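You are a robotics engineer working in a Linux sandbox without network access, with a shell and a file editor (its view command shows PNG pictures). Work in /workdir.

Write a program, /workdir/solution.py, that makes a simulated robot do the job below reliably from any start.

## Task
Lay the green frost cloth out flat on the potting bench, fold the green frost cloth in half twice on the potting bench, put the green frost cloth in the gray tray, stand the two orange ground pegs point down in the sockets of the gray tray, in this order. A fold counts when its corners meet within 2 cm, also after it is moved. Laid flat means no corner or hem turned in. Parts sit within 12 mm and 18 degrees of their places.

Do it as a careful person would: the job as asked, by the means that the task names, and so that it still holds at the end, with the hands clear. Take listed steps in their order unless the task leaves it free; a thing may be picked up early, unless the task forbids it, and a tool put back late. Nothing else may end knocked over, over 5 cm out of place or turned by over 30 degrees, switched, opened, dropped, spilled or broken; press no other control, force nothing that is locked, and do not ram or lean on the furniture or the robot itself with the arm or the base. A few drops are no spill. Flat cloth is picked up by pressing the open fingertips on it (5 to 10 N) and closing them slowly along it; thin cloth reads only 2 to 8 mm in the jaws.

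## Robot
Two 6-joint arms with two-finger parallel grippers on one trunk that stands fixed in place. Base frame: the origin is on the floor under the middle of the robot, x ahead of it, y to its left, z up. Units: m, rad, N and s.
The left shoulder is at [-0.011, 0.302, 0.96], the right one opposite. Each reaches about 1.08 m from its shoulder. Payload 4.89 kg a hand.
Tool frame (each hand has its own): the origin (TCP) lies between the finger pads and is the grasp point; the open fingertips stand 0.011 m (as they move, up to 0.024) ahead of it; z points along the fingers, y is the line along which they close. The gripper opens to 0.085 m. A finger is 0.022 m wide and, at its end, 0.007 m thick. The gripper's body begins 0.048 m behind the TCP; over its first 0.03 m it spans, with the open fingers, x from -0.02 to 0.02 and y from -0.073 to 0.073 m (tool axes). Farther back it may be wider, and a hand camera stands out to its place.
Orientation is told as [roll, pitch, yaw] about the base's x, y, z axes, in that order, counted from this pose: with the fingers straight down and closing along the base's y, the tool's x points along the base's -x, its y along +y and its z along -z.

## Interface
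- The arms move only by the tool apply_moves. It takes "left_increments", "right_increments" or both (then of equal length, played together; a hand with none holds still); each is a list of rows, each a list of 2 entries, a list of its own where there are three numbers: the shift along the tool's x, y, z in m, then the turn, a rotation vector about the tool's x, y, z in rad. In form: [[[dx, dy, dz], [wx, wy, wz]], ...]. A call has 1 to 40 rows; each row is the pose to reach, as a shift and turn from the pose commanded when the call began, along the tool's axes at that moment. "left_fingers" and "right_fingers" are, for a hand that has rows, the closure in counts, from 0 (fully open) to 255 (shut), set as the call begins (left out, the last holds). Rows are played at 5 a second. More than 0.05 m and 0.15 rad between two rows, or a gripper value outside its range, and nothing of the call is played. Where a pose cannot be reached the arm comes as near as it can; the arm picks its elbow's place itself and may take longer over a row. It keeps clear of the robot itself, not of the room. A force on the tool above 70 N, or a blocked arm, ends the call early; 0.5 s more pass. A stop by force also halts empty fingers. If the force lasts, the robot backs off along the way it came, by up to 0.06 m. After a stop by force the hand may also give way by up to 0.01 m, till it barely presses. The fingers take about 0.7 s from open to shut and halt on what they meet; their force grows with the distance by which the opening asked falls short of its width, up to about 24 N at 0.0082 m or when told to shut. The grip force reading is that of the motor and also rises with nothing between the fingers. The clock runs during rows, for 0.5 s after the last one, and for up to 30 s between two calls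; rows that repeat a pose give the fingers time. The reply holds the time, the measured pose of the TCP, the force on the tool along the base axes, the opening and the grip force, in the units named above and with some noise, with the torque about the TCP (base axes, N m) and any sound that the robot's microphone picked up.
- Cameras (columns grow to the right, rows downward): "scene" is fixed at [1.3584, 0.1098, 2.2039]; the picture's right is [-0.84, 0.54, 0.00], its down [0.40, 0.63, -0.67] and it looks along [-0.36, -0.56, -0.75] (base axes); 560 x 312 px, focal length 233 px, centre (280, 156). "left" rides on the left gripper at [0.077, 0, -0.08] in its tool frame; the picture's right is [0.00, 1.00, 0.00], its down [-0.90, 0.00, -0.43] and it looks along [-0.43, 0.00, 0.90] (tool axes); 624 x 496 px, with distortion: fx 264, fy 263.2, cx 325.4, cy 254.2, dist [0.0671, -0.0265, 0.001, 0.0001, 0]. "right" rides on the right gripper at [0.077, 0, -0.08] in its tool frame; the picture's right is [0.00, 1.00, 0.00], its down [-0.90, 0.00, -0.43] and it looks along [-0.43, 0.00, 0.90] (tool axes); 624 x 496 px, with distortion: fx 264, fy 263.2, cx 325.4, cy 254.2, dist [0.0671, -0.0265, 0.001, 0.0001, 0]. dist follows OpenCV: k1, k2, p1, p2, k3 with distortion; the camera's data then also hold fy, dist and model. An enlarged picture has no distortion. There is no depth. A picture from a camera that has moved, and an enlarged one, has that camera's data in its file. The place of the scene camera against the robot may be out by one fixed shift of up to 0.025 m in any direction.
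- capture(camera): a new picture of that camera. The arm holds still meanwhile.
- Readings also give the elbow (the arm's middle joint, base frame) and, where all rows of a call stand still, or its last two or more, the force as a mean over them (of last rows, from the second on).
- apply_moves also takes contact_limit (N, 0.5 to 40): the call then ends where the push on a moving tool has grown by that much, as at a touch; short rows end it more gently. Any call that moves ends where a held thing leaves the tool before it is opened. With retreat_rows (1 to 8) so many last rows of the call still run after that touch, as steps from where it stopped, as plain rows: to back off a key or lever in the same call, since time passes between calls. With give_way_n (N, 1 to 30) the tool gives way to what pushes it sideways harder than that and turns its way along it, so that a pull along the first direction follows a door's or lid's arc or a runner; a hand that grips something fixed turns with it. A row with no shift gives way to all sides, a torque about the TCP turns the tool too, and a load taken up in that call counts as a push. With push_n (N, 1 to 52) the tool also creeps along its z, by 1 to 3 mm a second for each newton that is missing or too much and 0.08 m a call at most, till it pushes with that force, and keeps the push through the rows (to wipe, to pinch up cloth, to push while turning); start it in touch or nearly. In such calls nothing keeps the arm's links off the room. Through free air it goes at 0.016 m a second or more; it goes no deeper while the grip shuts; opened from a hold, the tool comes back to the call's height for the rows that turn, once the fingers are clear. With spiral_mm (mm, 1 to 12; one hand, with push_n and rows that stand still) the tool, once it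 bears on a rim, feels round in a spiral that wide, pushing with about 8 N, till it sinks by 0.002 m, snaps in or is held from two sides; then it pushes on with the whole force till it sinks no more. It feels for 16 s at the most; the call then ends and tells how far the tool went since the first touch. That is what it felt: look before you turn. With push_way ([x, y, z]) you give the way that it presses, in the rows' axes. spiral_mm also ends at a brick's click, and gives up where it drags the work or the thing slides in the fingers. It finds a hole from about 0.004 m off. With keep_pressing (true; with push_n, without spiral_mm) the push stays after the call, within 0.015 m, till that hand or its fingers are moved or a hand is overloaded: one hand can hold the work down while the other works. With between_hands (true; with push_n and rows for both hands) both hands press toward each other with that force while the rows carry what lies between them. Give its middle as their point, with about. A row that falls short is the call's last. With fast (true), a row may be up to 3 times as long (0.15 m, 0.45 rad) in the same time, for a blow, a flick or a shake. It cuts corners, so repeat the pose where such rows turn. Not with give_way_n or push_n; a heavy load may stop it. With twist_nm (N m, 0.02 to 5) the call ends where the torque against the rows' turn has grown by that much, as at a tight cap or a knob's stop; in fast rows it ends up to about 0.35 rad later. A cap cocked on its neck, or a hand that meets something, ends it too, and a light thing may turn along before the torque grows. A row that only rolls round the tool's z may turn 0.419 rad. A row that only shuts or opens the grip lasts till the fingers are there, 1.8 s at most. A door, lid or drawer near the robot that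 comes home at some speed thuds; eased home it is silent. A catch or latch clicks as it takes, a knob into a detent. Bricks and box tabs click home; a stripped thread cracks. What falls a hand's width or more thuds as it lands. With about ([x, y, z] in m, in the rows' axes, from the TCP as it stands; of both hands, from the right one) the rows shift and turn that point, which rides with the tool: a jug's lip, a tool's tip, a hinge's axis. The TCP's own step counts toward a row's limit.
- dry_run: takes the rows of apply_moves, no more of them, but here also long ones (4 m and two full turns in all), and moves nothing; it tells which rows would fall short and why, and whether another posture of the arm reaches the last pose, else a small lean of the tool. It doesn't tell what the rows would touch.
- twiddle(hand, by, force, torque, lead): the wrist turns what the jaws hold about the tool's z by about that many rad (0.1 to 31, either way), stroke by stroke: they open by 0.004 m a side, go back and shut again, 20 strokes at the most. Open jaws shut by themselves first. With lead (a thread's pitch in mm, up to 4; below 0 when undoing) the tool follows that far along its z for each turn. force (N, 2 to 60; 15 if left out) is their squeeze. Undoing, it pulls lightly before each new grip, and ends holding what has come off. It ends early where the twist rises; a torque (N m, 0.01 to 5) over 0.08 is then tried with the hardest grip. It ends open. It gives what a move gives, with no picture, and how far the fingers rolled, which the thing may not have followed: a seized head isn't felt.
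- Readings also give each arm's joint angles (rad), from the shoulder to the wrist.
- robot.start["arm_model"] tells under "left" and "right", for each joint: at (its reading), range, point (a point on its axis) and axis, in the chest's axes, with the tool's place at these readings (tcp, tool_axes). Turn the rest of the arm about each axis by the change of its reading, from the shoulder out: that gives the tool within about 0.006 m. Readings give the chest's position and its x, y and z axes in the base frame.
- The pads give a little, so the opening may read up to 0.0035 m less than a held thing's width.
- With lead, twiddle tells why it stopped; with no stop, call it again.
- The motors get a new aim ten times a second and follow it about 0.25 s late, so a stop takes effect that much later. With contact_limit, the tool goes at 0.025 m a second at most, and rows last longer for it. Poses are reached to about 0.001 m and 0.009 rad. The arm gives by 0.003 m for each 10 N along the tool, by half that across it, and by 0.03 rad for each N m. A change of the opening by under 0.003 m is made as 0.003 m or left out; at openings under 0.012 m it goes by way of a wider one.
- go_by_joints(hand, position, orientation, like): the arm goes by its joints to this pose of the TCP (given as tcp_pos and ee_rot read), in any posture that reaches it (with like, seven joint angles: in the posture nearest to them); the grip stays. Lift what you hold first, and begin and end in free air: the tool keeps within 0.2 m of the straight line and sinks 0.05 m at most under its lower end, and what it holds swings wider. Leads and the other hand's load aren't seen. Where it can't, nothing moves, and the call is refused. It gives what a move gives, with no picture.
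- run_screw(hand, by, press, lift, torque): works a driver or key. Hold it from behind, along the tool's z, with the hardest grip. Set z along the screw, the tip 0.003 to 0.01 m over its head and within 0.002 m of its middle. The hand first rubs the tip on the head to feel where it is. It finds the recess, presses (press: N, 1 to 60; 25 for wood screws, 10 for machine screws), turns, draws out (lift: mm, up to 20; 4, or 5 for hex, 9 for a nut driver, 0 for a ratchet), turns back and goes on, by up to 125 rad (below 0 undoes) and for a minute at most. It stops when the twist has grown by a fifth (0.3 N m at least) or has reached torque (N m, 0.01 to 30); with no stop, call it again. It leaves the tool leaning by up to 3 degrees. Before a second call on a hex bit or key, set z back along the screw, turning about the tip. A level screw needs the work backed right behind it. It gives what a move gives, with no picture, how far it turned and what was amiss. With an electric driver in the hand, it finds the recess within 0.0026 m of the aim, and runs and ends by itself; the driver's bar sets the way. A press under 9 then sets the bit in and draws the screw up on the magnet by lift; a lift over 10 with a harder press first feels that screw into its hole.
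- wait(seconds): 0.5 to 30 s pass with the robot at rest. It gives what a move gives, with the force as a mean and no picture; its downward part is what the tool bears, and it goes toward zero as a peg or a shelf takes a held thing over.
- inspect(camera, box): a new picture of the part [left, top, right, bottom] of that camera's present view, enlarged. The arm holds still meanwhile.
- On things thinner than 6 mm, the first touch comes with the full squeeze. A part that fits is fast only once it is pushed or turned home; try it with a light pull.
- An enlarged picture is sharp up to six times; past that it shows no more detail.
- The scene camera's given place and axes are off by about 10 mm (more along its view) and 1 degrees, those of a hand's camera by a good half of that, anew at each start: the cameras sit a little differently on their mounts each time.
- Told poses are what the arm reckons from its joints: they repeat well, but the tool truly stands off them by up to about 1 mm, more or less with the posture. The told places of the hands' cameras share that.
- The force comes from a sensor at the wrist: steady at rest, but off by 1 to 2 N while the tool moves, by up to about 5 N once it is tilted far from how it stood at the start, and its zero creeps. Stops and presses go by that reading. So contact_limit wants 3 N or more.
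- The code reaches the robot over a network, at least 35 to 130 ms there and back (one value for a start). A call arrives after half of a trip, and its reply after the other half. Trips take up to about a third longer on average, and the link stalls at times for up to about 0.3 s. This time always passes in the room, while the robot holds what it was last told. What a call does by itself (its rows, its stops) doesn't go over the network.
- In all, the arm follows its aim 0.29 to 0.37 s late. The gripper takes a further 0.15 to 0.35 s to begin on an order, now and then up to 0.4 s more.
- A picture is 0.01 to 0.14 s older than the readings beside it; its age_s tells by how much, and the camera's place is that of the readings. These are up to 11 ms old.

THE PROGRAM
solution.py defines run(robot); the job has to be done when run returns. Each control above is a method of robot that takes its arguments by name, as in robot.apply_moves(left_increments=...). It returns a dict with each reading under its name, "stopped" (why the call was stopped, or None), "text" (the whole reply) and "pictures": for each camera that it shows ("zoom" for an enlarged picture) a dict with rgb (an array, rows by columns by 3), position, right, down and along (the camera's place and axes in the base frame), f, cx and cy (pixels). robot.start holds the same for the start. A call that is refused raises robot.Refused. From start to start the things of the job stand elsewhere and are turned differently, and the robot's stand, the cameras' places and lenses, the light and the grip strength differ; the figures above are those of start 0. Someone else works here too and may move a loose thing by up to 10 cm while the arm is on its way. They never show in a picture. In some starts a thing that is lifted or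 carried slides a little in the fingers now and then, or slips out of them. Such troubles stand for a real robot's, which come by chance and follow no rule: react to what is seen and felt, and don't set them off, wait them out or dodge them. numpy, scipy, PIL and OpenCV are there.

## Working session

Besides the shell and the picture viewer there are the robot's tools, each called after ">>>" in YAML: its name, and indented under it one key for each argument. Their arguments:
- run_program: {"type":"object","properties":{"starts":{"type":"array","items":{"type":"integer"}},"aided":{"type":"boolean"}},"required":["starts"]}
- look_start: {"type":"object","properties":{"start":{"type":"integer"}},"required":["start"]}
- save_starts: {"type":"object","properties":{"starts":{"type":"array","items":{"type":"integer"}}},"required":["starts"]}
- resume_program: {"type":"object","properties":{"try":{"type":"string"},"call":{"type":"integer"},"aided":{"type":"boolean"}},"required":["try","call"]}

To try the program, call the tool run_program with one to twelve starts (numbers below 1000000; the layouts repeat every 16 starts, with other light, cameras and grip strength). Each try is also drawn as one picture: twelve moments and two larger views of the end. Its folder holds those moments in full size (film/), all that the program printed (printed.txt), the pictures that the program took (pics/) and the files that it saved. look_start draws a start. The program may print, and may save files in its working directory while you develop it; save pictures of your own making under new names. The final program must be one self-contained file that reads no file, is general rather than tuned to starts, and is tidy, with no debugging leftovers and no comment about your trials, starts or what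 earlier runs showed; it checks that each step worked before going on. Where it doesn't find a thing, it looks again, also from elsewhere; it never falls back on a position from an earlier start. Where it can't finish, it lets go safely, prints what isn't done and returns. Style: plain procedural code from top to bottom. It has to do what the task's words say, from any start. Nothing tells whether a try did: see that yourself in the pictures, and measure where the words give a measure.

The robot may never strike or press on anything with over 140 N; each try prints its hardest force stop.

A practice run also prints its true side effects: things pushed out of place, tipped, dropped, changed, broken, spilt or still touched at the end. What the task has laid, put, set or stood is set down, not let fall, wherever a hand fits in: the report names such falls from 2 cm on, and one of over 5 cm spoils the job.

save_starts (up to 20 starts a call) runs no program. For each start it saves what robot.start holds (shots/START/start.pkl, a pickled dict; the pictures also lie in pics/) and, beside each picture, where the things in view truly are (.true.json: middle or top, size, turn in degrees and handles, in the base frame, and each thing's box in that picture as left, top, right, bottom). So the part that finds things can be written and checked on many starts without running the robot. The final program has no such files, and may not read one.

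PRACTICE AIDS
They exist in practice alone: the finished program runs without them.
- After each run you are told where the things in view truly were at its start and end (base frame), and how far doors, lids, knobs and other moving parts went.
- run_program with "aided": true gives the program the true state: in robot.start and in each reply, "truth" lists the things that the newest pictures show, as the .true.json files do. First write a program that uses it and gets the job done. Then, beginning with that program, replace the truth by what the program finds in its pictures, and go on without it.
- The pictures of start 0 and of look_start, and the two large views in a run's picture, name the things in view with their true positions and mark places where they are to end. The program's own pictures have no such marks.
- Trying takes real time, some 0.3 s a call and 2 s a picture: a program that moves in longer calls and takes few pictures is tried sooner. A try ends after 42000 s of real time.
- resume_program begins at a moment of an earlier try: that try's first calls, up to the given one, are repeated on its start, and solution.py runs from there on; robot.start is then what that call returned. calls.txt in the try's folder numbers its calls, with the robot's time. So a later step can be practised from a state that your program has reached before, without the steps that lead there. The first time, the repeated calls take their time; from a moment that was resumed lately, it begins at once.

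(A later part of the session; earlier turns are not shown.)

```bash
cd /workdir; cat dev/flat.py
```

```text
def corners_within(view, line):
    """The outline's corners, but for those that the view's own border makes."""
    inside = cv2.erode(view.shown.astype(np.uint8), np.ones((21, 21)), borderValue=0)
    return [c for c in (corners_of(line) if line is not None else [])
            if inside[tuple(np.clip((c.place - view.corner) / view.cell, 0, len(inside) - 1).astype(int)[::-1])]]


def blunt_corner(line, inward):
    """The outline's outermost point against a direction, taken for a corner that is turned in."""
    return SimpleNamespace(place=line[np.argmin(line @ inward)], inward=unit(inward), merit=-4.0)


def closer_look(hand, corner, yaw, tilt):
    """A corner as it shows from close above it, or None."""
    above = (*(np.array([*corner.place, 0.0]) - 0.125 * attitude(yaw, tilt)[:, 2]), yaw, tilt, 0.0)
    move(**{hand: [lift(hand, 0.12), above]}, step=SWIFT, fingers=0, settle=1)
    view = zoom(hand, corner.place, 0.07, cell=0.0005)
    line = outline_of(view, green_of(view))
    shown('close', view, line)
    if line is None or np.linalg.norm(line - corner.place, axis=1).min() > 0.03:
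        return None
    alike = [c for c in corners_within(view, line) if np.linalg.norm(c.place - corner.place) < 0.035 and c.inward @ corner.inward > 0.7]
    blunt = blunt_corner(line[np.linalg.norm(line - corner.place, axis=1) < 0.035], corner.inward)
    return max(alike + [blunt], key=lambda c: c.merit)


def pick_corner(hand, corner, yaw_near=None):
    """Look at a corner from close by and pinch it. A thin grip may hold the mere tip, so it is taken anew once."""
    depth, raised = 0.016, False
    for _ in range(4):
        hold = hold_at(hand, corner.place, corner.inward, 1, depth, yaw_near)
        corner = hold and closer_look(hand, corner, hold.yaw, hold.tilt)
        hold = corner and hold_at(hand, corner.place, corner.inward, 1, depth, yaw_near)
        if not hold:
            note('   no stance', hand, corner and corner.place)
            return False
        opening = pinch(hand, hold)
        if opening > (0.00135 if raised else 0.00175):
            return True
        raised = opening > 0.0008
        depth = 0.015 if raised else min(depth + 0.005, 0.026)
        grip([hand], counts(0.04))
    return False


def slide(hand, start, shift, closing=RIGHTWARD, level=0.0):
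    """Press the shut fingertips on something that lies about so high and draw it along."""
    stance = pinch_attitude(hand, [start + shift, start], closing, level=level)
    if stance:
        move(**{hand: [lift(hand, 0.14)] + [standing(start, level + z, 0.0, *stance, 0.0) for z in (0.08, 0.015)]}, fingers=255)
        move(**{hand: [standing(start, -0.004, 0.0, *stance, 0.0)]}, step=0.012, options={"contact_limit": 4})
        move(**{hand: [(None, None, S.aim[hand][2] - 0.002), (*(S.aim[hand][:2] + shift),)]}, step=0.02, settle=1)
        note('   slide', start.round(3), shift.round(3), S.now[hand + '_force'])
        move(**{hand: [lift(hand, 0.12)]})


def turn_out(corner):
    """Stroke outward with one slanting fingertip just above the cloth, which opens a corner that lies turned in."""
    hold = hold_at("right", corner.place, corner.inward, 1, 0.04)

    def stroke(run, height):
        return standing(corner.place + run * corner.inward, height, 0.045, hold.yaw, hold.tilt, -0.45 * hold.side)

    move(right=[lift("right", 0.1), stroke(0.035, 0.07), stroke(0.035, 0.012)], fingers=counts(0.045))
    move(right=[stroke(0.035, -0.004)], step=0.012, options={"contact_limit": 4})
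    level = S.aim["right"][2] - stroke(0.035, 0.0)[2] + 0.0025
    move(right=[stroke(0.035, level), stroke(-0.04, level), stroke(-0.045, 0.03), stroke(-0.02, 0.08)], step=0.012)
    note('   turn out', corner.place.round(3), round(level, 4))


def let_go(*hands, opening=0.06):
    grip(hands, counts(opening), rows=3)
    move(**{h: [(None, None, S.aim[h][2] + 0.1)] for h in hands})


# ------------------------------------------------- the cloth in both hands

def by_hem(left, across, span, way):
    """Ways for the hands that hold a hem from its left end on, through (distance ahead, height, the cloth's slope)."""
    ahead, ways = np.array([-across[1], across[0]]), {h: [] for h in HANDS}
    for forward, height, slope in way:
        for hand, side in zip(HANDS, (-1, 1)):
            square = round(np.cos(S.turn[hand]))
            yaw = heading(across) + S.turn[hand] + side * abs(square) * np.arctan(np.cos(slope))
            tilt = -side * square * np.arcsin(np.sin(slope) / np.sqrt(2))
            roll = -0.35 * np.cos(yaw) if hand == "left" and not square else 0.0
            run = span / 2 + side * (span / 2 - 0.01 * np.cos(slope) ** 2)
            swing = side * across * APART[hand] * np.cos(slope) ** 2 * (span < 0.2)
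            ways[hand].append(tips_at(left + forward * ahead + run * across, height, *leaning(yaw, tilt, roll, swing)))
    return ways


def carry(span, way, **options):
    """Lead the held hem, square to the bench, through (x, height, the cloth's slope)."""
    return move(**by_hem(np.array([0.0, SIDE - 0.02 * (span < 0.378)]), RIGHTWARD, span, way), **options)


def both_hold():
    return all(holds(h) for h in HANDS)


def hang(slope, longest):
    """Lift the cloth in both hands, turn it square to the bench and draw it taut; tells the hands' distance or None."""
    left, right = (tips_of(h)[:2] for h in HANDS)
    span, top = np.linalg.norm(right - left) - 0.03, [(-0.17, LONG + 0.02, PLUMB)]
    move(**by_hem(left, unit(right - left), span, [(0.0, 0.07, (3 * slope + PLUMB) / 4)]), step=0.04)
    if both_hold() and carry(span, top):
        carry(longest, top, step=0.003 if slope else 0.0012, options={"contact_limit": 3})
        span = np.linalg.norm(tips_of("left") - tips_of("right")) - 0.003
        note('span %.3f' % span, [(S.now[h + '_opening'], near(h), round(np.degrees(S.aim[h][3]))) for h in HANDS], S.now['right_force']); scene('hang', 0.25, 0.42)
        return span if both_hold() else None
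    return None


def drop_of(span):
    """How far the cloth hangs down when it is held by a long hem or by a short one."""
    return SHORT if span > 0.378 else LONG


def trailing(start, travel, drop, low):
    """The way of a hem that lays the cloth hanging from it on the bench, touching down at a shallow angle."""
    runs = np.linspace(0, abs(travel), 9)
    heights = np.maximum(low, drop - np.interp(runs, (0, 0.05, 0.12, 0.205, 0.305, 0.6), (0.008, 0.026, 0.053, 0.118, 0.224, 0.65)))
    bends = np.minimum(2.4 * runs, np.interp(heights, (0.012, 0.07, 0.15, 0.26), (1.38, 1.0, 0.6, 0.33)))
    return [*zip(start + np.sign(travel) * runs, heights, PLUMB + np.sign(travel) * bends)]


def lay(span, start, end, low):
    """Lay the hanging cloth on the bench from one x to another, and bring the held hem down there."""
    drop = drop_of(span)
    return (carry(span, [(start, drop + 0.02, PLUMB)], settle=4)
            and carry(span, trailing(start, end - start, drop, low) + [(end, low, PLUMB + 1.38 * np.sign(end - start))],
                      step=0.025, settle=1))


# ------------------------------------------------------------- laying flat

def usable(corner):
    x, y = corner.place
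    return EDGE + 0.012 < x < 0.22 and -0.76 < y < -0.165 and hold_at("right", corner.place, corner.inward, 1, 0.04)


def comb(span):
    """Let the cloth down before the bench and draw it over the edge, which strokes its lower hem straight.

    The held corners are set down hard, which leaves their tips standing up for the grips of several layers.
    """
    end = min(FAR, farthest("left", SIDE, 0.03, 0.65))
    carry(span, [(EDGE - 0.045, SHORT + 0.03, PLUMB)], settle=4)
    carry(span, [(EDGE - 0.045, min(0.3, end - EDGE - 0.05), PLUMB), (end - 0.08, 0.08, 2.5), (end, 0.022, 2.95)], step=0.025, settle=1)
    carry(span, [(end, -0.002, 3.1)], step=0.008, options={"contact_limit": 4})


def trailing_tips():
    """The corners of the cloth that lies before the left hand which the right may take next, the best first."""
    line = overview()
    tips = [c for c in corners_of(line) if c.inward[0] < -0.3 and c.merit > -4]
    farthest_out = blunt_corner(line, [-1.0, 0.0])
    tips += [farthest_out] * all(np.linalg.norm(c.place - farthest_out.place) > 0.03 for c in tips)
    tips = [c for c in tips if c.place[0] > EDGE + 0.07 and usable(c)]
    note('tips', [(c.place.round(3), round(c.merit, 1)) for c in tips])
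    return sorted(tips, key=lambda c: -np.clip(c.merit, -2.0, -0.5) - 10 * c.place[1])[:2]


def next_corner(span, triangle):
    """Lay the cloth down toward the robot and move the right hand on to a corner that trails next to the left one."""
    start = min(farthest("left", SIDE - 0.02, 0.29 if triangle else LONG, 1.6), farthest("right", SIDE, 0.0, 0.2) + 0.045, 0.1)
    if triangle:
        carry(span, [(min(start, 0.01), 0.315, PLUMB)], settle=4)
        carry(span, [(min(start, 0.01) - 0.14, 0.215, 1.25), (-0.235, 0.05, 0.6)], step=0.025)
    else:
        lay(span, start, -0.25, 0.05)
    if not both_hold():
        return False
    let_go("right")
    move(left=[(-0.27, -0.185) if triangle else (-0.29, -0.2) if start > 0.03 else (-0.36, -0.15)])
    S.turn = {"left": max(S.turn["left"] - np.pi, -1.25), "right": 0.0}
    tips = trailing_tips() if holds("left") else []
    for tip in tips:
        if pick_corner("right", tip, -1.0):
            if S.now["right_opening"] < 0.0025 or tip is tips[-1]:
                return True
            let_go("right")
    return False


def spread(slope, longest):
    """With two corners in the hands, go on to a hem, the long one if it may be; True if the cloth was laid out by it."""
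    span, fresh = hang(slope, longest), slope != PLUMB
    if span and not (fresh and span > 0.378):
        span, fresh = next_corner(span, not fresh) and hang(np.pi, 0.58), False
    if span and span > LONG + 0.015:
        span = next_corner(span, True) and hang(np.pi, 0.58)
    if not span or span > LONG + 0.015:
        return False
    if fresh and span > 0.39:
        comb(span)
    else:
        lay(span, EDGE + 0.01, min(0.05, farthest("left", SIDE - 0.02, 0.01, 0.5)), 0.09)
    scene('away', 0.05, 0.36)
    if not both_hold():
        return False
    let_go(*HANDS, opening=0.07)
    return True


def watch_edge():
    """The outline and corners of what lies on the bench by its front edge, as the left hand sees them."""
    view = zoom("left", (-0.16, -0.28), 0.16)
    line = outline_of(view, green_of(view) * (view.x > EDGE + 0.003))
    shown('tail', view)
    return line, corners_within(view, line)


def take_tail():
    """Draw the cloth that hangs from the right hand over the bench's edge, and take its last corner in the left."""
    crossing, aside = np.array([EDGE, -0.235]), along(-0.9)
    for height in (0.38, 0.27):
        park("left")
        move(right=[(None, None, 0.32, None, 0, 0), (-0.2, -0.3, 0.62, 0.9), (*(crossing - 0.05 * DRAG),)], settle=4)
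        move(right=[(None, None, height), (*(crossing + (height - 0.04) * DRAG), 0.24)], step=0.03)
        if not holds("right"):
            return False
        move(left=[eye_pose("left", (-0.25, -0.1, 0.3), 0.0, 0.0)], step=SWIFT, fingers=0, settle=1)
        for _ in range(6):
            line = watch_edge()[0]
            if line is None or line[:, 0].min() > EDGE + 0.025:
                break
            pull = 0.022 if line[:, 0].min() > EDGE + 0.006 else 0.045
            move(right=[(*(S.aim["right"][:3] + pull * np.array([*DRAG, 0.3])),)], step=0.02, settle=1)
        reach, height = min(np.linalg.norm(S.aim["right"][:2] - crossing), 0.46), S.aim["right"][2] - 0.05
        for more in (0.0, 0.06):
            move(right=[(*(crossing + (reach + more) * aside), height, 0.65)])
            tail = min(watch_edge()[1], key=lambda c: c.place @ DRAG - 0.012 * max(c.merit, -3), default=None)
            note('tail', tail and (tail.place.round(3), round(tail.merit, 1)), near('right'))
            if not holds("right"):
                return False
            if tail and tail.place[0] > EDGE + 0.012 and -0.335 < tail.place[1] < -0.165:
                if pick_corner("left", tail, 0.8):
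                    return True
                break
    move(right=[(None, None, 0.06)])
    let_go("right")
    return False


def take_hem(hem):
    """Take the near hem's left and right corner in the two hands, or else nothing."""
    left, right = hem
    way = heading(right.place - left.place)
    if not pick_corner("right", right, way + np.pi / 4):
        return False
    if clearance({"left": (*left.place, 0.12, 0.8, 0.3, 0.0)}) < 0.21:
        move(right=[tips_at(tips_of("right")[:2], 0.02, S.aim["right"][3], -0.55)])
    if not pick_corner("left", left, 0.8):
        let_go("right")
        return False
    S.turn = {"left": np.pi * round((S.aim["left"][3] - way + np.pi / 4) / np.pi), "right": 0.0}
    return True


def box_of(line):
    """The outline's near left, far left, far right and near right corners."""
    return np.array([line[np.argmax(line @ way)] for way in ([-1, 1], [1, 1], [1, -1], [-1, -1])])


def area_of(line):
    return cross(line, np.roll(line, -1, 0)).sum() / 2


def four_corners(line):
    """Where the outline's four sides would meet, in the order of its box, and how far the cloth keeps from there."""
    corners = []
    for outward in ([-1, 1], [1, 1], [1, -1], [-1, -1]):
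        onward = np.roll(line, -np.argmax(line @ outward), 0)
        (p, a), (q, b) = ((side[35:65].mean(0), unit((side[65:95] - side[35:65]).mean(0))) for side in (onward, onward[::-1]))
        tip = p + a * cross(q - p, b) / cross(a, b) if abs(a @ b) < 0.3 else onward[0] + 0.03 * unit(outward)
        gaps = np.linalg.norm(line - tip, axis=1)
        corners.append(SimpleNamespace(tip=tip, gap=gaps.min(), place=line[gaps.argmin()], inward=-unit(outward)))
    return corners


def tidy_up(line, stroked):
    """If the cloth lies open by a long hem, turn out a corner or draw it away from the bench's edge; True if so."""
    box = box_of(line)
    far, lags = box[1:3], FAR - box[1:3, 0]
    if not (LONG - 0.06 < far[0, 1] - far[1, 1] < LONG + 0.02 and area_of(line) > -0.85 * area_of(box)):
        return False
    overhangs = line[:, 0].min() < EDGE + 0.014
    ears = [c for c in four_corners(line) if c.gap > 0.011 and not times_in(stroked, c.place) and usable(c)]
    aside = np.clip(SIDE + 0.005 - LONG / 2 - far[:, 1].mean(), -0.03, 0.03)
    if ears and len(stroked) < 5 and (overhangs or area_of(line) > 0.92 * SHORT * LONG):
        stroked.append(ears[0].place)
        turn_out(ears[0])
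    elif overhangs and lags.min() > 0.03:
        middle = line[np.argmin(np.linalg.norm(line - far.mean(0), axis=1))]
        slide("right", middle - [0.03, 0.0], np.array([lags.min() - 0.01, aside]))
    elif overhangs and lags.max() > 0.004:
        side = lags.argmax()
        slide("right", far[side] + [-0.025, 0.025 if side else -0.025], np.array([min(lags[side] + 0.012, 0.06), aside / 2]))
    else:
        return False
    return True


def near_hem(line):
    """The two ends of the outline's near side, be they sound corners or not; None if they make no hem."""
    ends = []
    for inward in ([1.0, -1.0], [1.0, 1.0]):
        blunt = blunt_corner(line, inward)
        ends.append(max([blunt] + [c for c in corners_of(line) if np.linalg.norm(c.place - blunt.place) < 0.025
                                   and c.inward @ blunt.inward > 0.8], key=lambda c: c.merit))
    hem = ends[1].place - ends[0].place
    return ends if 0.27 < -hem[1] < LONG + 0.02 and abs(hem[0]) < 0.15 else None


def draw_off_board(hem):
    """If a hem's left corner lies on the board, draw the hem to the right by its other corner."""
    left, right = hem
    if left.place[1] < -0.168 or not usable(right):
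        return False
    slide("right", right.place + 0.035 * right.inward, (left.place[1] + 0.21) * RIGHTWARD)
    return True


def dent_of(line):
    """How far the outline strays from four straight sides."""
    box = np.array([c.tip for c in four_corners(line)])
    return np.abs([cross(line - a, unit(b - a)) for a, b in zip(box, np.roll(box, 1, 0))]).min(0).max()


def lies_flat(line):
    box = box_of(line)
    return (area_of(line) > 0.965 * SHORT * LONG and max(c.gap for c in four_corners(line)) <= 0.011 and dent_of(line) < 0.016
            and np.linalg.norm(box[0] - box[3]) > LONG - 0.03 and box[0, 1] > -0.3 and box[:, 0].min() > EDGE + 0.008)


def lies_folded(line):
    return area_of(line) < 0.58 * SHORT * LONG and len(line) > 600 and dent_of(line) < 0.02 and max(c.gap for c in four_corners(line)) < 0.025


def take_any(line, tried):
    """Take the likeliest corner in the right hand, or else any part of the cloth's edge; of folds, the top layer."""
    corner = max(filter(usable, corners_of(line)), key=lambda c: c.merit - 3 * times_in(tried, c.place), default=None)
    if corner and times_in(tried, corner.place) < 2:
        tried.append(corner.place)
        if lies_folded(line):
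            pinch("right", hold_at("right", corner.place + 0.02 * corner.inward, corner.inward, 1, 0.035), roll=0.0)
        else:
            pick_corner("right", corner)
        return
    sides = np.roll(line, -8, 0) - np.roll(line, 8, 0)
    edge = [SimpleNamespace(place=place, inward=along(heading(side) + np.pi / 2)) for place, side in zip(line[::20], sides[::20])]
    edge.sort(key=lambda e: times_in(tried, e.place) - np.linalg.norm(e.place - line.mean(0)))
    spot = next(filter(usable, edge), None)
    if spot is None:
        raise Unfinished("the cloth lies out of reach")
    tried.append(spot.place)
    gather("right", hold_at("right", spot.place, spot.inward, 1, 0.04))


def times_in(tried, place):
    return sum(np.linalg.norm(place - earlier) < 0.015 for earlier in tried)


def clear_hands():
    """Put down what the left hand holds, unless the right holds it too, and get that hand out of the way."""
    if both_hold():
        let_go("left")
    elif holds("left"):
        park("right")
        y = next((y for y in (-0.33, -0.28) if clearance({"left": (-0.17, y, 0.56, 0, 0, 0)}) > 0.19), -0.24)
        move(left=[(None, None, 0.3, None, 0, 0), (-0.17, y, 0.56, 0.0)], settle=2)
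        move(left=[(None, None, 0.25), (min(0.0, farthest("left", y, 0.0, 0.5)), y, 0.05)], step=0.035)
        let_go("left")
    park("left")


def lay_flat():
    """Open the cloth till it lies flat with a long hem toward the robot; tells its outline."""
    tried, stroked, laid, passes = [], [], False, 0
    for _ in range(60):
        clear_hands()
        if not holds("right"):
            line = overview()
            note('area %.2f' % (area_of(line) / SHORT / LONG), *(['gaps', [round(c.gap * 1000) for c in four_corners(line)], 'dent %.0f' % (dent_of(line) * 1000), 'T', D.truth and D.truth['lies_open']] if area_of(line) > 0.8 * SHORT * LONG else []))
            if lies_flat(line):
                return line
            if S.now['time'] - D.t0 > D.cap: raise Unfinished('slow')
            if tidy_up(line, stroked):
                continue
            hem = near_hem(line) if area_of(line) > (0.35 if laid else 0.55) * SHORT * LONG and not lies_folded(line) else None
            stroked, passes = [], passes + 1
            if hem and passes < 6 and draw_off_board(hem):
                continue
            if hem and passes < 6 and all(map(usable, hem)):
                laid = not take_hem(hem) or spread(0.0, np.linalg.norm(hem[0].place - hem[1].place) + 0.04)
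                continue
            take_any(line, tried)
        laid, passes = False, 0
        if holds("right") and take_tail():
            S.turn = {h: np.pi / 2 for h in HANDS}
            laid = spread(PLUMB, 0.6)
    raise Unfinished("the cloth does not lie flat")
```

```bash
cd /workdir; cat dev/fold.py; cat dev/main.py; cat dev/x23.py; cat dev/dbg.py; cat dev/mk.sh dev/s.sh dev/v.sh
```

```text
# ----------------------------------------------------------------- folding

def lead(middle, across, span, way, **options):
    """Lead the held hem along a way that is counted from a middle."""
    return move(**by_hem(middle - span / 2 * across, across, span, way), **options)


def held_hem():
    """The middle, direction and length of the line from the left fingertips to the right ones."""
    left, right = (tips_of(h)[:2] for h in HANDS)
    return (left + right) / 2, unit(right - left), np.linalg.norm(right - left)


def laid_corner(hand, spot, outward):
    """The corner of the cloth that lies about a spot under a hand."""
    view = zoom(hand, spot, 0.06, cell=0.0005)
    line = outline_of(view, green_of(view))
    shown('low', view); keep('raw', snap(hand)['rgb'])
    return spot if line is None else line[np.argmax(line @ outward)]


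def fold_over(middle, across, span, width, half, side):
    """Bring the held hem down on the free one, which lies about a middle beyond the hands (side 1) or before them."""
    def way(*steps):
        return [(-side * run, height, PLUMB + side * bend) for run, height, bend in steps]

    outward = side * along(heading(across) + np.pi / 2)
    lead(middle, across, span, way((half + 0.008, half, -0.2), (half + 0.008, half - 0.037, 0.07), (0.8 * half, 0.775 * half, 0.42)), step=0.025, settle=1)
    for h in HANDS: keep('raw', snap(h)['rgb'])
    lead(middle, across, span, way((0.105, 0.125, 0.72)), step=0.025, settle=1)
    if not both_hold():
        return False
    left, right = (laid_corner(h, middle + end * width / 2 * across, outward + 0.6 * end * across) for h, end in zip(HANDS, (-1, 1)))
    note('low', left.round(4), right.round(4)); pairs('look')
    lead((left + right) / 2, unit(right - left), span, way((0.045, 0.067, 1.07), (0.02, 0.014, 1.37)), step=0.02, settle=1)
    note('tips', *[tips_of(h).round(3) for h in HANDS]); scene2('rel', [*middle, 0.02], 0.28)
    let_go(*HANDS, opening=0.04)
    park("left")
    return True


def first_fold(line):
    """Draw the flat cloth nearer by its near hem and turn that over onto the far one."""
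    far = four_corners(line)[1:3]
    hem = near_hem(line)
    if not (hem and take_hem(hem)):
        return False
    middle, across, span = held_hem()
    lead(middle, across, span - 0.015, [(0.0, 0.08, 0.6)], step=0.03)
    lead(middle, across, LONG - 0.016, [(0.0, 0.08, 0.6)], step=0.0008, options={"contact_limit": 3})
    span = held_hem()[2] - 0.003
    note('span %.3f' % span, [(S.now[h + '_opening'], near(h)) for h in HANDS])
    across, middle = unit(far[1].tip - far[0].tip), (far[0].tip + far[1].tip) / 2
    ahead = along(heading(across) + np.pi / 2)
    middle = middle + (HEM - middle[0]) / ahead[0] * ahead
    return both_hold() and lead(middle, across, span, [(-0.168, 0.256, 1.15)], step=0.025) and fold_over(middle, across, span, LONG, SHORT / 2, 1)


def left_behind(hand, corner):
    """Lift a pinched corner back a little; True if cloth still lies where it was."""
    pose = tuple(S.aim[hand])
    move(**{hand: [(*(S.aim[hand][:3] + [*(0.035 * corner.inward), 0.035]),)]}, settle=1)
    view = zoom(hand, corner.place + 0.006 * corner.inward, 0.02, cell=0.0005)
    shown('behind', view); note('   behind', green_of(view).mean().round(2)); pairs('   lifted')
    move(**{hand: [pose]})
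    return green_of(view).mean() > 0.15


def pick_layers(hand, corner, depths, yaw_near, layers):
    for depth in depths:
        hold = hold_at(hand, corner.place, corner.inward, layers, depth, yaw_near)
        seen = hold and closer_look(hand, corner, hold.yaw, hold.tilt)
        hold = seen and hold_at(hand, seen.place, corner.inward, layers, depth, yaw_near)
        if not hold:
            note('no stance', hand)
            return False
        corner.place = seen.place
        if pinch(hand, hold, 0.1) > 0.0014 and not (layers > 1 and left_behind(hand, corner)):
            return True
        grip([hand], counts(0.04))
    return False


def second_fold(line):
    """Hang the strip by its left end, turn it, lay the free half on the bench and the held half back over it."""
    closed, loose = four_corners(line)[:2]
    if not pick_layers("right", loose, (0.021, 0.021, 0.026), -0.8, 2):
        return False
    move(right=[tips_at(tips_of("right")[:2], 0.015, *leaning(*S.aim["right"][3:], [0.45, -0.4]))])
    if not pick_layers("left", closed, (0.016, 0.021), 0.8, 1):
        return False
    S.turn = {h: 0.0 for h in HANDS}
    middle, _, span = held_hem()
    move(left=[tips_at(tips_of("left")[:2], 0.02, *leaning(*S.aim["left"][3:], [-0.1, 0.4]))])
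    lead(middle + [0.0, -0.07], along(-0.9), span, [(0.0, 0.15, 2.0)], step=0.04)
    middle, top = np.array([-0.235, SIDE - 0.1]), [(0.065, LONG + 0.03, PLUMB)]
    lead(middle, RIGHTWARD, span, top)
    lead(middle, RIGHTWARD, SHORT / 2 - 0.016, top, step=0.0008, options={"contact_limit": 3})
    span = held_hem()[2] - 0.003
    note('span %.3f' % span, [(S.now[h + '_opening'], near(h)) for h in HANDS]); scene('hang', 0.25, 0.42)
    return (both_hold() and lead(middle, RIGHTWARD, span, [(-0.04, LONG + 0.02, PLUMB)], settle=5)
            and lead(middle, RIGHTWARD, span, trailing(-0.04, 0.245, LONG, 0.0), step=0.02)
            and fold_over(middle, RIGHTWARD, span, SHORT / 2, LONG / 2, -1))


def into_tray(line):
    """Take the packet by its four corners, hang it over the tray and lay it in."""
    _, opposite, _, corner = four_corners(line)
    size, inward = np.linalg.norm(opposite.tip - corner.tip), unit(opposite.tip - corner.tip)
    park("right")
    tray = find_tray()
    hand = min(HANDS, key=lambda h: cdist([corner.tip, tray.middle + (0.11, 0.09)], [S.shoulder[h][:2]]).max())
    park(other(hand))
    if not pick_layers(hand, corner, (0.024, 0.024, 0.028), bearing_to(hand, corner.place), 4):
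        return False
    way = along(tray.yaw + np.arctan2(SHORT / 2, LONG / 2))
    start = S.aim[hand][3]
    yaw, far, drop = start + wrap(heading(way) - heading(inward)), tray.middle + size / 2 * way, size - 0.005
    move(**{hand: [tips_at(corner.tip + run * inward, height, start, 0.0) for run, height in ((0.05, 0.06), (0.14, 0.2), (0.13, 0.37))]
            + [tips_at(far + 0.015 * way, 0.37, yaw, 0.0)]}, step=0.035, settle=4)
    spread_of('hung'); scene2('hung', [*far, 0.2], 0.25)
    slope = (-0.015, drop + 0.01), (0.03, drop - 0.01), (0.09, drop - 0.045), (0.18, drop - 0.13), (size - 0.045, 0.08), (size - 0.03, 0.035)
    move(**{hand: [tips_at(far - run * way, height, yaw, 0.0) for run, height in slope]}, step=0.02, settle=1)
    let_go(hand, opening=0.04)
    look(hand, tray.middle, 0.17, 'tray', 0.37, 0.02); spread_of('tray')
    return True


def oblique(hand, p, sy, tag, z=0.005, h=0.2):
    move(**{hand: [lift(hand, 0.14), eye_pose(hand, (p[0] - 0.04, p[1] + sy * 0.12, h), 0.0, -0.1)]}, step=SWIFT, fingers=0, settle=1)
    v = zoom(hand, p[:2], 0.06, z, cell=0.0004); keep(tag, v.rgb.transpose(1, 0, 2)[::-1, ::-1].copy())
    pickle.dump(dict(rgb=v.rgb, shown=v.shown, corner=v.corner, cell=v.cell, K=ks() if D.truth else None, eye=(p[0] - 0.04, p[1] + sy * 0.12, h)), open('%02d_%s.pkl' % (D.k, tag), 'wb'))


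def boxed(tag, line):
    c = four_corners(line); b = np.array([k.tip for k in c])
    note(tag, 'box', str((b * 1000).round().astype(int).tolist()).replace(' ', ''), 'sides', (np.linalg.norm(b - np.roll(b, -1, 0), axis=1) * 1000).round(), 'gaps', [round(k.gap * 1000) for k in c], 'dent %.0f' % (dent_of(line) * 1000), 'area %.3f' % (area_of(line) / SHORT / LONG))
    return b


def run(robot):
    boot(robot); D.t0 = S.now['time']; D.cap = 450
    try:
        for _ in range(2):
            line = lay_flat()
            boxed('FLAT', line)
            if not first_fold(line):
                continue
            line = overview(); pairs('F1')
            box = boxed('F1', line)
            if abs(np.linalg.norm(box[0] - box[3]) - LONG) > 0.03 or not lies_folded(line):
                continue
            if not second_fold(line): break
            line = overview(); spread_of('F2'); box = boxed('F2', line)
            look('right', line.mean(0), 0.16, 'p2', 0.33)
            into_tray(line)
            break
    except Unfinished as e:
        note('UNFINISHED', e)


def loads(hand, hold, opening, zero):
    F = S.axes.T @ (np.array(S.now[hand + '_force']) - zero[0]); T = S.axes.T @ (np.array(S.now[hand + '_ft_torque']) - zero[1])
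    ahead = TIP - 0.057 + np.sqrt(0.057 ** 2 - (opening / 2 - 0.0063) ** 2)
    T = T - np.cross(ahead * tool(hand)[1][:, 2], F)
    d = T @ np.cross([*hold.inward, 0], [0, 0, 1]) / (opening / 2 + 0.0035)
    return np.array([(F[2] + d) / 2, (F[2] - d) / 2, F[:2] @ hold.inward])


def stepped(hold, opening, height, step, inner):
    roll = hold.side * np.clip(step / (opening + 0.007), -0.16, 0.16)
    return standing(hold.place + (inner - opening / 2) * hold.inward, height, opening, hold.yaw, hold.tilt, roll)


def balanced(hand, hold, stage=0.008, force=9):
    depth = hold.depth; w = depth + 0.008; step, h, log = 0.0008 * hold.layers, -0.005, []
    move(**{hand: [lift(hand, 0.1), stepped(hold, w, 0.08, step, depth), stepped(hold, w, 0.02, step, depth)]}, fingers=counts(w), settle=3)
    zero = np.array(S.now[hand + '_force']), np.array(S.now[hand + '_ft_torque'])
    move(**{hand: [stepped(hold, w, h, step, depth)]}, step=0.012, settle=3)
    for opening in [w, w, *np.arange(w - stage, 0.014, -stage), 0.0]:
        fi, fo, fx = loads(hand, hold, S.now[hand + '_opening'], zero); log.append('%.0f:%.0f/%.0f' % (S.now[hand + '_opening'] * 1000, fi, fo))
        if S.now[hand + '_opening'] > 0.03:
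            step += np.clip((fi - fo) / 12000, -0.0008, 0.0008)
        h += np.clip(fi + fo - force, -5, 5) * 0.0003
        move(**{hand: [stepped(hold, opening, h, step, depth)]}, fingers=counts(opening), pressed=True, settle=3)
    move(**{hand: [stepped(hold, 0.0, 0.02, step, depth)]}, step=0.012, settle=1)
    note('   bal', hand, depth, ' '.join(log), 'step %.4f' % step, S.now[hand + '_opening'])
    return S.now[hand + '_opening']


def run(robot):
    boot(robot); D.t0 = S.now['time']
    line = overview(); pairs('F1')
    c = four_corners(line)
    for i, kind, depth in eval(open('/workdir/dev/plan.txt').read())[exp()]:
        hand = 'right'
        if kind == 'd':
            hold = hold_at(hand, c[i].place, c[i].inward, 2, depth, 0.0)
        elif kind == 'h':
            hold = hold_at(hand, c[i].tip + [0, 0.013 * (1 if i else -1)], np.array([1.0, 0]), 2, depth, 0.0)
        else:
            hold = hold_at(hand, line[np.argmin(np.linalg.norm(line - c[0].tip - [0, -kind], axis=1))], np.array([1.0, 0]), 2, depth, 0.0)
        balanced(hand, hold)
        scene2('held', tool(hand)[0], 0.07)
        note('    rel', ((ks() - tips_of(hand)) * 1000).round().astype(int).tolist()[(0 if i == 0 else 2):][:2])
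        move(**{hand: [(None, None, S.aim[hand][2] - 0.01)]}); let_go(hand, opening=0.04)
        scene2('free', [*tool(hand)[0][:2], 0.01], 0.07)


# ---- development hooks
import os, re, time, pickle
T0 = time.time(); D = SimpleNamespace(k=0, truth=None)
N = int((re.findall(r'start(\d+)', os.getcwd()) or ['7'])[-1])
np.set_printoptions(suppress=True, linewidth=200)
def note(*a):
    with open('log.txt', 'a') as f: print('%5.0f' % S.now['time'], *a, file=f)
_act = act
def act(name, **args):
    r = _act(name, **args)
    for x in r.get('truth') or []:
        if x['name'] == 'green frost cloth': D.truth = x
    if r.get('stopped') and 'as much as was asked' not in r['stopped']: note('  STOP', r['stopped'][:110])
    D.text = r.get('text', '')
    return r
_move = move
def move(*a, **k):
    ok = _move(*a, **k)
    if not ok and not S.now['stopped']: note('  SHORT', {h: (tool(h)[0].round(2), np.array(k[h][-1])) for h in HANDS if h in k}, [l for l in D.text.split('\n') if 'row' in l or 'reach' in l][:2])
    return ok
def ks():
    return np.array([to_bench(p) for p in D.truth['own_corners']])
def truth(tag=''):
    if D.truth: note(tag, 'open', D.truth['lies_open'], str((ks()*1000).round().astype(int).tolist()).replace(' ', ''))
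def keep(tag, rgb):
    D.k += 1; cv2.imwrite('%02d_%s.jpg' % (D.k, tag), rgb[..., ::-1], [cv2.IMWRITE_JPEG_QUALITY, 90])
def shown(tag, view, line=None, marks=()):
    im = view.rgb.copy(); c = lambda p: tuple(((np.array(p[:2])-view.corner)/view.cell).round().astype(int))
    if D.truth:
        for i, q in enumerate(ks()): cv2.circle(im, c(q), 7, (255, 255, 0), 2)
    for q in marks: cv2.drawMarker(im, c(q), (255, 0, 0), cv2.MARKER_CROSS, 16, 2)
    if tag.startswith('over'): im = im[40:-40, 20:-110]; truth(tag)
    keep(tag, im.transpose(1, 0, 2)[::-1, ::-1].copy())
def scene(tag, z=0.15, half=0.42):
    c = S.robot.start['pictures'].get('scene') or S.robot.capture(camera='scene')['pictures']['scene']
    d = S.origin + S.axes @ [-0.08, -0.42, z] - c['position']; Dz = d @ c['along']
    u = c['cx'] + c['f']*(d @ c['right'])/Dz; v = c['cy'] + c['f']*(d @ c['down'])/Dz; s = c['f']*half/Dz
    keep(tag, act('inspect', camera='scene', box=[int(max(0, u-1.1*s)), int(max(0, v-s)), int(min(560, u+1.1*s)), int(min(312, v+s))])['pictures']['zoom']['rgb']); truth(tag)
def boot(robot, fresh=False):
    """survey once per start number, cached for resumed runs"""
    f = '/workdir/dev/cal/%d.pkl' % N
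    if os.path.exists(f) and not fresh:
        c = pickle.load(open(f, 'rb')); S.robot = robot; S.now = robot.start if 'left_tcp_pos' in robot.start else robot.wait(seconds=0.5)
        S.lens, S.fix, S.mount = c['lens'], c['fix'], c['mount']; set_frame(c['origin'], c['yaw'])
    else:
        if 'left' not in robot.start.get('pictures', {}):
            robot.start['pictures'] = {h: robot.capture(camera=h)['pictures'][h] for h in HANDS + ('scene',)}
        wake(robot); survey(); cache()
def cache():
    note('frame', S.origin.round(4), np.degrees(heading(S.axes[:, 0])).round(2))
    os.makedirs('/workdir/dev/cal', exist_ok=True)
    pickle.dump(dict(lens=S.lens, fix=S.fix, mount=S.mount, origin=S.origin, yaw=heading(S.axes[:, 0])), open('/workdir/dev/cal/%d.pkl' % N, 'wb'))
def exp():
    n = int(open('/workdir/dev/exp.txt').read()); open('/workdir/dev/exp.txt', 'w').write(str(n+1)); return n
def tips(hand, i=None):
    act('inspect', camera=hand, box=[255, 265, 395, 376])
    K = ks() - tool(hand)[0]; near = np.argsort(np.linalg.norm(K, axis=1))[:2]
    note(hand, 'open', S.now[hand+'_opening'], {int(i): (K[i]*1000).round().astype(int).tolist() for i in near if np.linalg.norm(K[i]) < 0.08})
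def scene2(tag, p, half):
    c = S.scenecam = getattr(S, 'scenecam', None) or S.robot.start['pictures'].get('scene') or S.robot.capture(camera='scene')['pictures']['scene']
    d = S.origin + S.axes @ p - c['position']; Dz = d @ c['along']
    u = c['cx'] + c['f']*(d @ c['right'])/Dz; v = c['cy'] + c['f']*(d @ c['down'])/Dz; s = c['f']*half/Dz
    keep(tag, act('inspect', camera='scene', box=[int(max(0, u-s)), int(max(0, v-s)), int(min(560, u+s)), int(min(312, v+s))])['pictures']['zoom']['rgb']); truth(tag)
def near(hand):
    if not D.truth: return ''
    K = np.linalg.norm(ks() - tool(hand)[0], axis=1); return 'k%d %.0f' % (K.argmin(), K.min()*1000)
def pairs(tag):
    if not D.truth: return
    K = ks(); note(tag, 'K', str((K*1000).round().astype(int).tolist()).replace(' ', ''), 'd', (np.linalg.norm(K-np.roll(K, -1, 0), axis=1)*1000).round())
def look(hand, p, half=0.06, tag='z', h=0.17, z=0.002):
    move(**{hand: [lift(hand, 0.12), eye_pose(hand, (p[0], p[1], h), 0.0, -0.2)]}, fingers=0, settle=1)
    v = zoom(hand, p[:2], half, z, cell=half / 150); shown(tag, v); return v
def spread_of(tag):
    if not D.truth: return
    K = ks(); note(tag, 'K', str((K*1000).round().astype(int).tolist()).replace(' ', ''), 'max3 %.0f max2 %.0f' % (cdist(K, K).max()*1000, cdist(K[:, :2], K[:, :2]).max()*1000))
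#!/bin/sh
cd /workdir; cat dev/core.py dev/dbg.py $(for x in "$@"; do echo dev/$x.py; done) > solution.py; python3 -m py_compile solution.py
#!/bin/sh
# s.sh RUN starts... : one-line story per start
r=$1; shift; for s in "$@"; do echo "== $s"; grep -E "${P:-gather|pinch|span|STOP|slide|area|turn out|FLAT|F1|F2|tray|UNFIN|PEGS|SHORT|no stance}" /workdir/runs/${r}_start$s/log.txt | grep -vE "${X:-zzzz}" | sed -E 's/np.float64//g; s/array//g; s/ +/ /g; s/gather /g/; s/pinch //; s/ \[[-0-9, ]*\] 0\./ 0./; s/STOP stopped in row [0-9]+ //; s/the held thing left.*/lost/; s/the force on the tool.*/FORCE/; s/left/L/g; s/right/R/g; s/0\.00/./g; s/span (0\.[0-9]+).*/SPAN \1/; s/slide .*/slide/; s/turn out .*/plough/; s/, /,/g; s/ 0\.0[0-9]+ / /; s/area 0/A/; s/box [^ ]* //; s/SHORT.*row [0-9]+: (.{25}).*/SHORT \1/' | cut -c1-${W:-110} | tr -d '\n' | sed -E 's/ ([0-9]+) ([A-Za-z(])/;\1 \2/g'; echo; done
#!/bin/sh
# v.sh RUNGLOB pattern cols height : equal-height montage
cd /workdir; python3 - "$@" <<'P'
import sys, glob, re, os, cv2, numpy as np
run, pat, cols, H = sys.argv[1], sys.argv[2], int(sys.argv[3]), int(sys.argv[4])
ds = sorted(glob.glob('runs/%s_start*' % run), key=lambda d: (d[:8], int(re.search(r'start(\d+)', d).group(1))))
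if len(sys.argv) > 5: ds = [d for d in ds if re.search(r'start(\d+)', d).group(1) in sys.argv[5].split(',')]
rows = []
for d in ds:
    ims = []
    for f in sorted(glob.glob(d+'/*.jpg')):
        if re.search(pat, os.path.basename(f)):
            im = cv2.imread(f); im = cv2.resize(im, (im.shape[1]*H//im.shape[0], H), interpolation=cv2.INTER_AREA)
            cv2.putText(im, d[5:8]+'/'+f.split('_start')[1][:-4], (3, 13), 0, 0.42, (0, 255, 255), 1); ims.append(im)
    rows.append(ims)
if cols < 0: rows = [sum(rows, [])]; cols = -cols
rows = [np.hstack(r[i:i+cols]) for r in rows for i in range(0, len(r), cols)]
W = max(r.shape[1] for r in rows)
out = np.vstack([np.pad(r, ((0, 0), (0, W-r.shape[1]), (0, 0))) for r in rows]); cv2.imwrite('dev/m.png', out); print(out.shape)
P
```

```bash
cd /workdir
dev/v.sh 071 'hang|p2|rel|tray' 7 220 2,3,10,14; for s in 2 3 10 14; do echo == $s; grep -A40 FLAT runs/071_start$s/log.txt | grep -vE 'over open' | cut -c1-170 | tail -32; done | head -150
```

```text
(1760, 2758, 3)
== 2
  308 FLAT box [[-201,-169],[149,-196],[151,-634],[-218,-625]] sides [352. 438. 370. 456.] gaps [1, 7, 4, 5] dent 12 area 0.978
  316    pinch right 0.016 0.0019 k0 23
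  325    pinch left 0.016 0.0019 k3 25
  332 span 0.420 [(0.0019, 'k3 25'), (0.0019, 'k0 24')]
  338 low [-0.041  -0.1923] [-0.0435 -0.6376]
  338 look K [[-159,-620,125],[-46,-635,12],[-40,-192,1],[-163,-212,124]] d [160. 443. 175. 408.]
  341 tips [-0.061 -0.214  0.014] [-0.063 -0.615  0.014]
  341 rel open 0.51 [[-63,-615,15],[-46,-635,12],[-40,-192,1],[-61,-216,13]]
  351 F1 K [[-42,-636,10],[-43,-638,9],[-40,-192,1],[-52,-208,16]] d [  2. 446.  25. 428.]
  351 F1 box [[-221,-184],[-35,-191],[-38,-641],[-227,-642]] sides [187. 451. 189. 458.] gaps [0, 9, 6, 1] dent 8 area 0.497
  360    pinch right 0.021 0.0019 k3 2
  361    behind 0.71
  361    lifted K [[-43,-634,9],[-44,-636,8],[-28,-187,1],[-80,-228,71]] d [  2. 449.  96. 412.]
  372    pinch right 0.021 0.0024 k3 10
  373    behind 0.0
  373    lifted K [[-41,-626,9],[-43,-628,8],[-68,-226,47],[-69,-223,61]] d [  3. 405.  14. 407.]
  390    pinch left 0.016 0.0019 k2 143
  400 span 0.148 [(0.0019, 'k3 178'), (0.0024, 'k3 9')]
  400 hang open 0.11 [[-188,-415,60],[-147,-200,1],[-186,-301,345],[-169,-380,494]]
  411 low [-0.2947 -0.1726] [-0.268 -0.33 ]
  411 look K [[-192,-423,2],[-257,-193,1],[-60,-318,17],[-125,-372,137]] d [240. 234. 147. 159.]
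  415 tips [-0.272 -0.184  0.015] [-0.251 -0.312  0.015]
  415 rel open 0.29 [[-192,-423,2],[-258,-193,1],[-150,-284,43],[-250,-319,27]]
  424 F2 K [[-192,-423,2],[-260,-193,1],[-149,-287,42],[-284,-331,15]] max3 240 max2 240
  424 F2 box [[-303,-171],[-94,-117],[-97,-388],[-310,-350]] sides [216. 271. 217. 179.] gaps [6, 8, 30, 30] dent 50 area 0.294
  445    pinch left 0.024 0.0036 k3 31
  446    behind 0.0
  446    lifted K [[-207,-410,35],[-261,-192,2],[-156,-284,45],[-258,-291,52]] d [227. 147. 102. 131.]
  454 hung K [[80,118,241],[131,70,184],[196,110,122],[138,81,381]] max3 267 max2 116
  454 hung open 0.12 [[76,116,242],[130,69,185],[195,109,122],[138,81,381]]
  466 tray K [[-84,-39,18],[10,-1,28],[98,76,18],[-101,-114,28]] max3 275 max2 275
== 3
  216 FLAT box [[-225,-203],[143,-202],[176,-634],[-201,-658]] sides [368. 433. 377. 456.] gaps [1, 2, 11, 2] dent 11 area 0.974
  224    pinch right 0.016 0.0019 k1 25
  234    pinch left 0.016 0.0016 k2 17
  244    pinch left 0.015 0.0016 k2 22
  249 span 0.421 [(0.0016, 'k2 22'), (0.0019, 'k1 24')]
  256 low [-0.0319 -0.2348] [-0.0123 -0.6801]
  256 look K [[-12,-679,1],[-145,-647,125],[-178,-235,127],[-31,-232,3]] d [185. 413. 192. 447.]
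  259 tips [-0.051 -0.257  0.014] [-0.034 -0.66   0.013]
  259 rel open 0.51 [[-12,-679,1],[-34,-659,12],[-52,-255,15],[-31,-232,3]]
  268 F1 K [[-12,-679,1],[-27,-664,15],[-40,-243,14],[-31,-232,3]] d [ 26. 421.  19. 447.]
  268 F1 box [[-216,-235],[-28,-235],[-6,-680],[-191,-695]] sides [187. 446. 185. 461.] gaps [1, 3, 7, 1] dent 7 area 0.497
  277    pinch right 0.021 0.0026 k2 13
  278    behind 0.0
  278    lifted K [[-13,-679,1],[-27,-663,14],[-68,-273,58],[-69,-272,52]] d [ 25. 395.   6. 414.]
  291    pinch left 0.016 0.0026 k3 149
  300 span 0.145 [(0.0026, 'k3 171'), (0.0026, 'k2 11')]
  300 hang open 0.05 [[-169,-378,36],[-185,-378,62],[-171,-380,490],[-170,-374,486]]
  312 low [-0.2366 -0.2164] [-0.2309 -0.3848]
  312 look K [[-233,-385,1],[-223,-383,14],[-126,-373,133],[-129,-367,130]] d [ 17. 153.   7. 167.]
  314 tips [-0.217 -0.237  0.015] [-0.211 -0.363  0.017]
  314 rel open 0.25 [[-233,-384,1],[-223,-382,14],[-208,-372,25],[-210,-366,21]]
  324 F2 K [[-233,-385,1],[-227,-386,13],[-246,-384,6],[-226,-381,12]] max3 21 max2 20
  324 F2 box [[-242,-203],[-12,-209],[-7,-401],[-253,-397]] sides [230. 192. 247. 193.] gaps [12, 0, 10, 15] dent 13 area 0.264
  343    pinch left 0.024 0.0032 k3 10
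  345    behind 0.34
  345    lifted K [[-236,-392,1],[-194,-357,64],[-207,-342,56],[-201,-349,82]] d [83. 22. 27. 98.]
  356    pinch left 0.024 0.0032 k3 17
  357    behind 0.15
  357    lifted K [[-244,-402,1],[-209,-370,57],[-220,-357,49],[-213,-366,60]] d [74. 19. 16. 77.]
  365 hung K [[37,56,32],[136,94,381],[128,106,369],[132,98,381]] max3 364 max2 106
  365 hung open 0.12 [[43,62,29],[136,94,381],[128,106,369],[132,98,381]]
  378 tray K [[-29,-6,17],[-99,-110,18],[-119,-115,17],[-111,-117,18]] max3 141 max2 141
== 10
  369    pinch left 0.015 0.002 k2 13
  376 span 0.419 [(0.002, 'k2 13'), (0.002, 'k1 18')]
  382 low [-0.0559 -0.192 ] [-0.0304 -0.6335]
  382 look K [[-35,-633,10],[-156,-621,131],[-171,-204,135],[-54,-191,1]] d [171. 417. 178. 443.]
  385 tips [-0.076 -0.214  0.014] [-0.052 -0.613  0.014]
  385 rel open 0.5 [[-32,-633,5],[-52,-614,20],[-77,-214,26],[-54,-191,1]]
  394 F1 K [[-33,-634,4],[-28,-628,13],[-50,-194,5],[-54,-190,1]] d [ 12. 435.   7. 445.]
  394 F1 box [[-234,-195],[-47,-190],[-15,-637],[-204,-655]] sides [187. 448. 190. 460.] gaps [1, 5, 12, 1] dent 11 area 0.500
  407    pinch right 0.021 0.0029 k2 24
  408    behind 0.0
  408    lifted K [[-34,-634,3],[-28,-625,13],[-90,-234,49],[-94,-228,47]] d [ 15. 398.   7. 413.]
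  420    pinch left 0.016 0.0023 k3 139
  429 span 0.133 [(0.0023, 'k3 151'), (0.0029, 'k2 24')]
  429 hang open 0.05 [[-179,-395,49],[-205,-403,60],[-171,-366,479],[-170,-360,483]]
  441 low [-0.2537 -0.2293] [-0.231  -0.4068]
  441 look K [[-229,-404,1],[-231,-406,7],[-128,-361,122],[-131,-355,125]] d [  7. 161.   7. 165.]
  444 tips [-0.23  -0.261  0.014] [-0.215 -0.372  0.015]
  444 rel open 0.25 [[-229,-404,1],[-232,-406,6],[-211,-375,12],[-216,-369,15]]
  452 F2 K [[-233,-409,1],[-234,-411,7],[-244,-411,19],[-225,-386,21]] max3 32 max2 31
  452 F2 box [[-256,-232],[-38,-205],[-15,-394],[-254,-416]] sides [220. 191. 240. 185.] gaps [4, 1, 8, 11] dent 8 area 0.251
  475    pinch left 0.024 0.004 k3 4
  476    behind 0.41
  476    lifted K [[-237,-414,6],[-199,-372,46],[-206,-367,59],[-197,-375,70]] d [69. 16. 16. 85.]
  492    pinch left 0.024 0.0036 k3 15
  493    behind 0.35
  493    lifted K [[-250,-429,8],[-213,-389,47],[-223,-380,56],[-220,-385,87]] d [67. 16. 32. 95.]
  504    pinch left 0.028 0.0032 k3 10
  506    behind 0.12
  506    lifted K [[-257,-438,5],[-227,-399,45],[-234,-394,57],[-229,-401,73]] d [63. 15. 18. 82.]
  514 hung K [[44,49,51],[127,115,368],[120,121,380],[125,115,396]] max3 360 max2 106
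  514 hung open 0.12 [[43,53,50],[127,115,368],[120,121,380],[125,115,396]]
  526 tray K [[-38,-82,18],[-103,-103,18],[-122,-113,18],[-113,-113,30]] max3 90 max2 90
== 14
  214 FLAT box [[-197,-191],[179,-189],[180,-644],[-193,-645]] sides [376. 455. 373. 454.] gaps [6, 6, 3, 4] dent 5 area 0.999
  223    pinch right 0.016 0.0015 k2 23
  233    pinch right 0.015 0.0019 k2 6
  242    pinch left 0.016 0.0019 k1 15
  249 span 0.408 [(0.0019, 'k1 15'), (0.0019, 'k2 6')]
  256 low [-0.0456 -0.1982] [-0.0543 -0.6401]
  256 look K [[-47,-198,1],[-163,-219,136],[-165,-626,143],[-61,-639,19]] d [179. 407. 162. 442.]
  258 tips [-0.067 -0.224  0.013] [-0.074 -0.613  0.013]
  258 rel open 0.49 [[-47,-198,1],[-65,-228,24],[-75,-614,33],[-60,-639,19]]
  269 F1 K [[-47,-198,1],[-49,-204,7],[-45,-640,1],[-53,-647,2]] d [  9. 436.  11. 449.]
  269 F1 box [[-225,-185],[-40,-194],[-43,-645],[-226,-644]] sides [185. 452. 183. 459.] gaps [0, 9, 10, 0] dent 7 area 0.498
  282    pinch right 0.021 0.003 k1 18
  283    behind 0.0
  283    lifted K [[-86,-235,48],[-83,-238,55],[-44,-637,3],[-55,-646,4]] d [  8. 404.  14. 414.]
  296    pinch left 0.016 0.0022 k0 143
  304 span 0.132 [(0.0022, 'k1 163'), (0.0022, 'k1 17')]
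  304 hang open 0.13 [[-174,-266,324],[-170,-373,485],[-175,-381,49],[-170,-159,13]]
  316 low [-0.2949 -0.1473] [-0.253  -0.4031]
  316 look K [[-49,-277,3],[-125,-364,126],[-254,-406,1],[-228,-199,9]] d [169. 185. 209. 195.]
  320 tips [-0.264 -0.216  0.015] [-0.244 -0.328  0.014]
  320 rel open 0.35 [[-120,-276,3],[-239,-334,18],[-254,-406,1],[-229,-199,1]]
  328 F2 K [[-120,-277,3],[-279,-352,13],[-254,-410,1],[-228,-200,1]] max3 211 max2 211
  328 F2 box [[-303,-160],[-41,-91],[-57,-373],[-275,-428]] sides [272. 283. 224. 270.] gaps [0, 30, 1, 30] dent 21 area 0.375
  347    pinch left 0.024 0.0015 k2 25
  349    behind 0.0
  349    lifted K [[-122,-279,3],[-266,-332,51],[-214,-365,47],[-228,-200,1]] d [160.  62. 172. 132.]
  357 hung K [[87,-122,49],[45,90,18],[168,145,365],[113,120,60]] max3 421 max2 278
  357 hung open 0.18 [[87,-122,49],[45,90,18],[168,145,366],[113,120,60]]
  372 tray K [[69,-128,18],[53,102,18],[-154,-127,53],[54,93,56]] max3 311 max2 309
```

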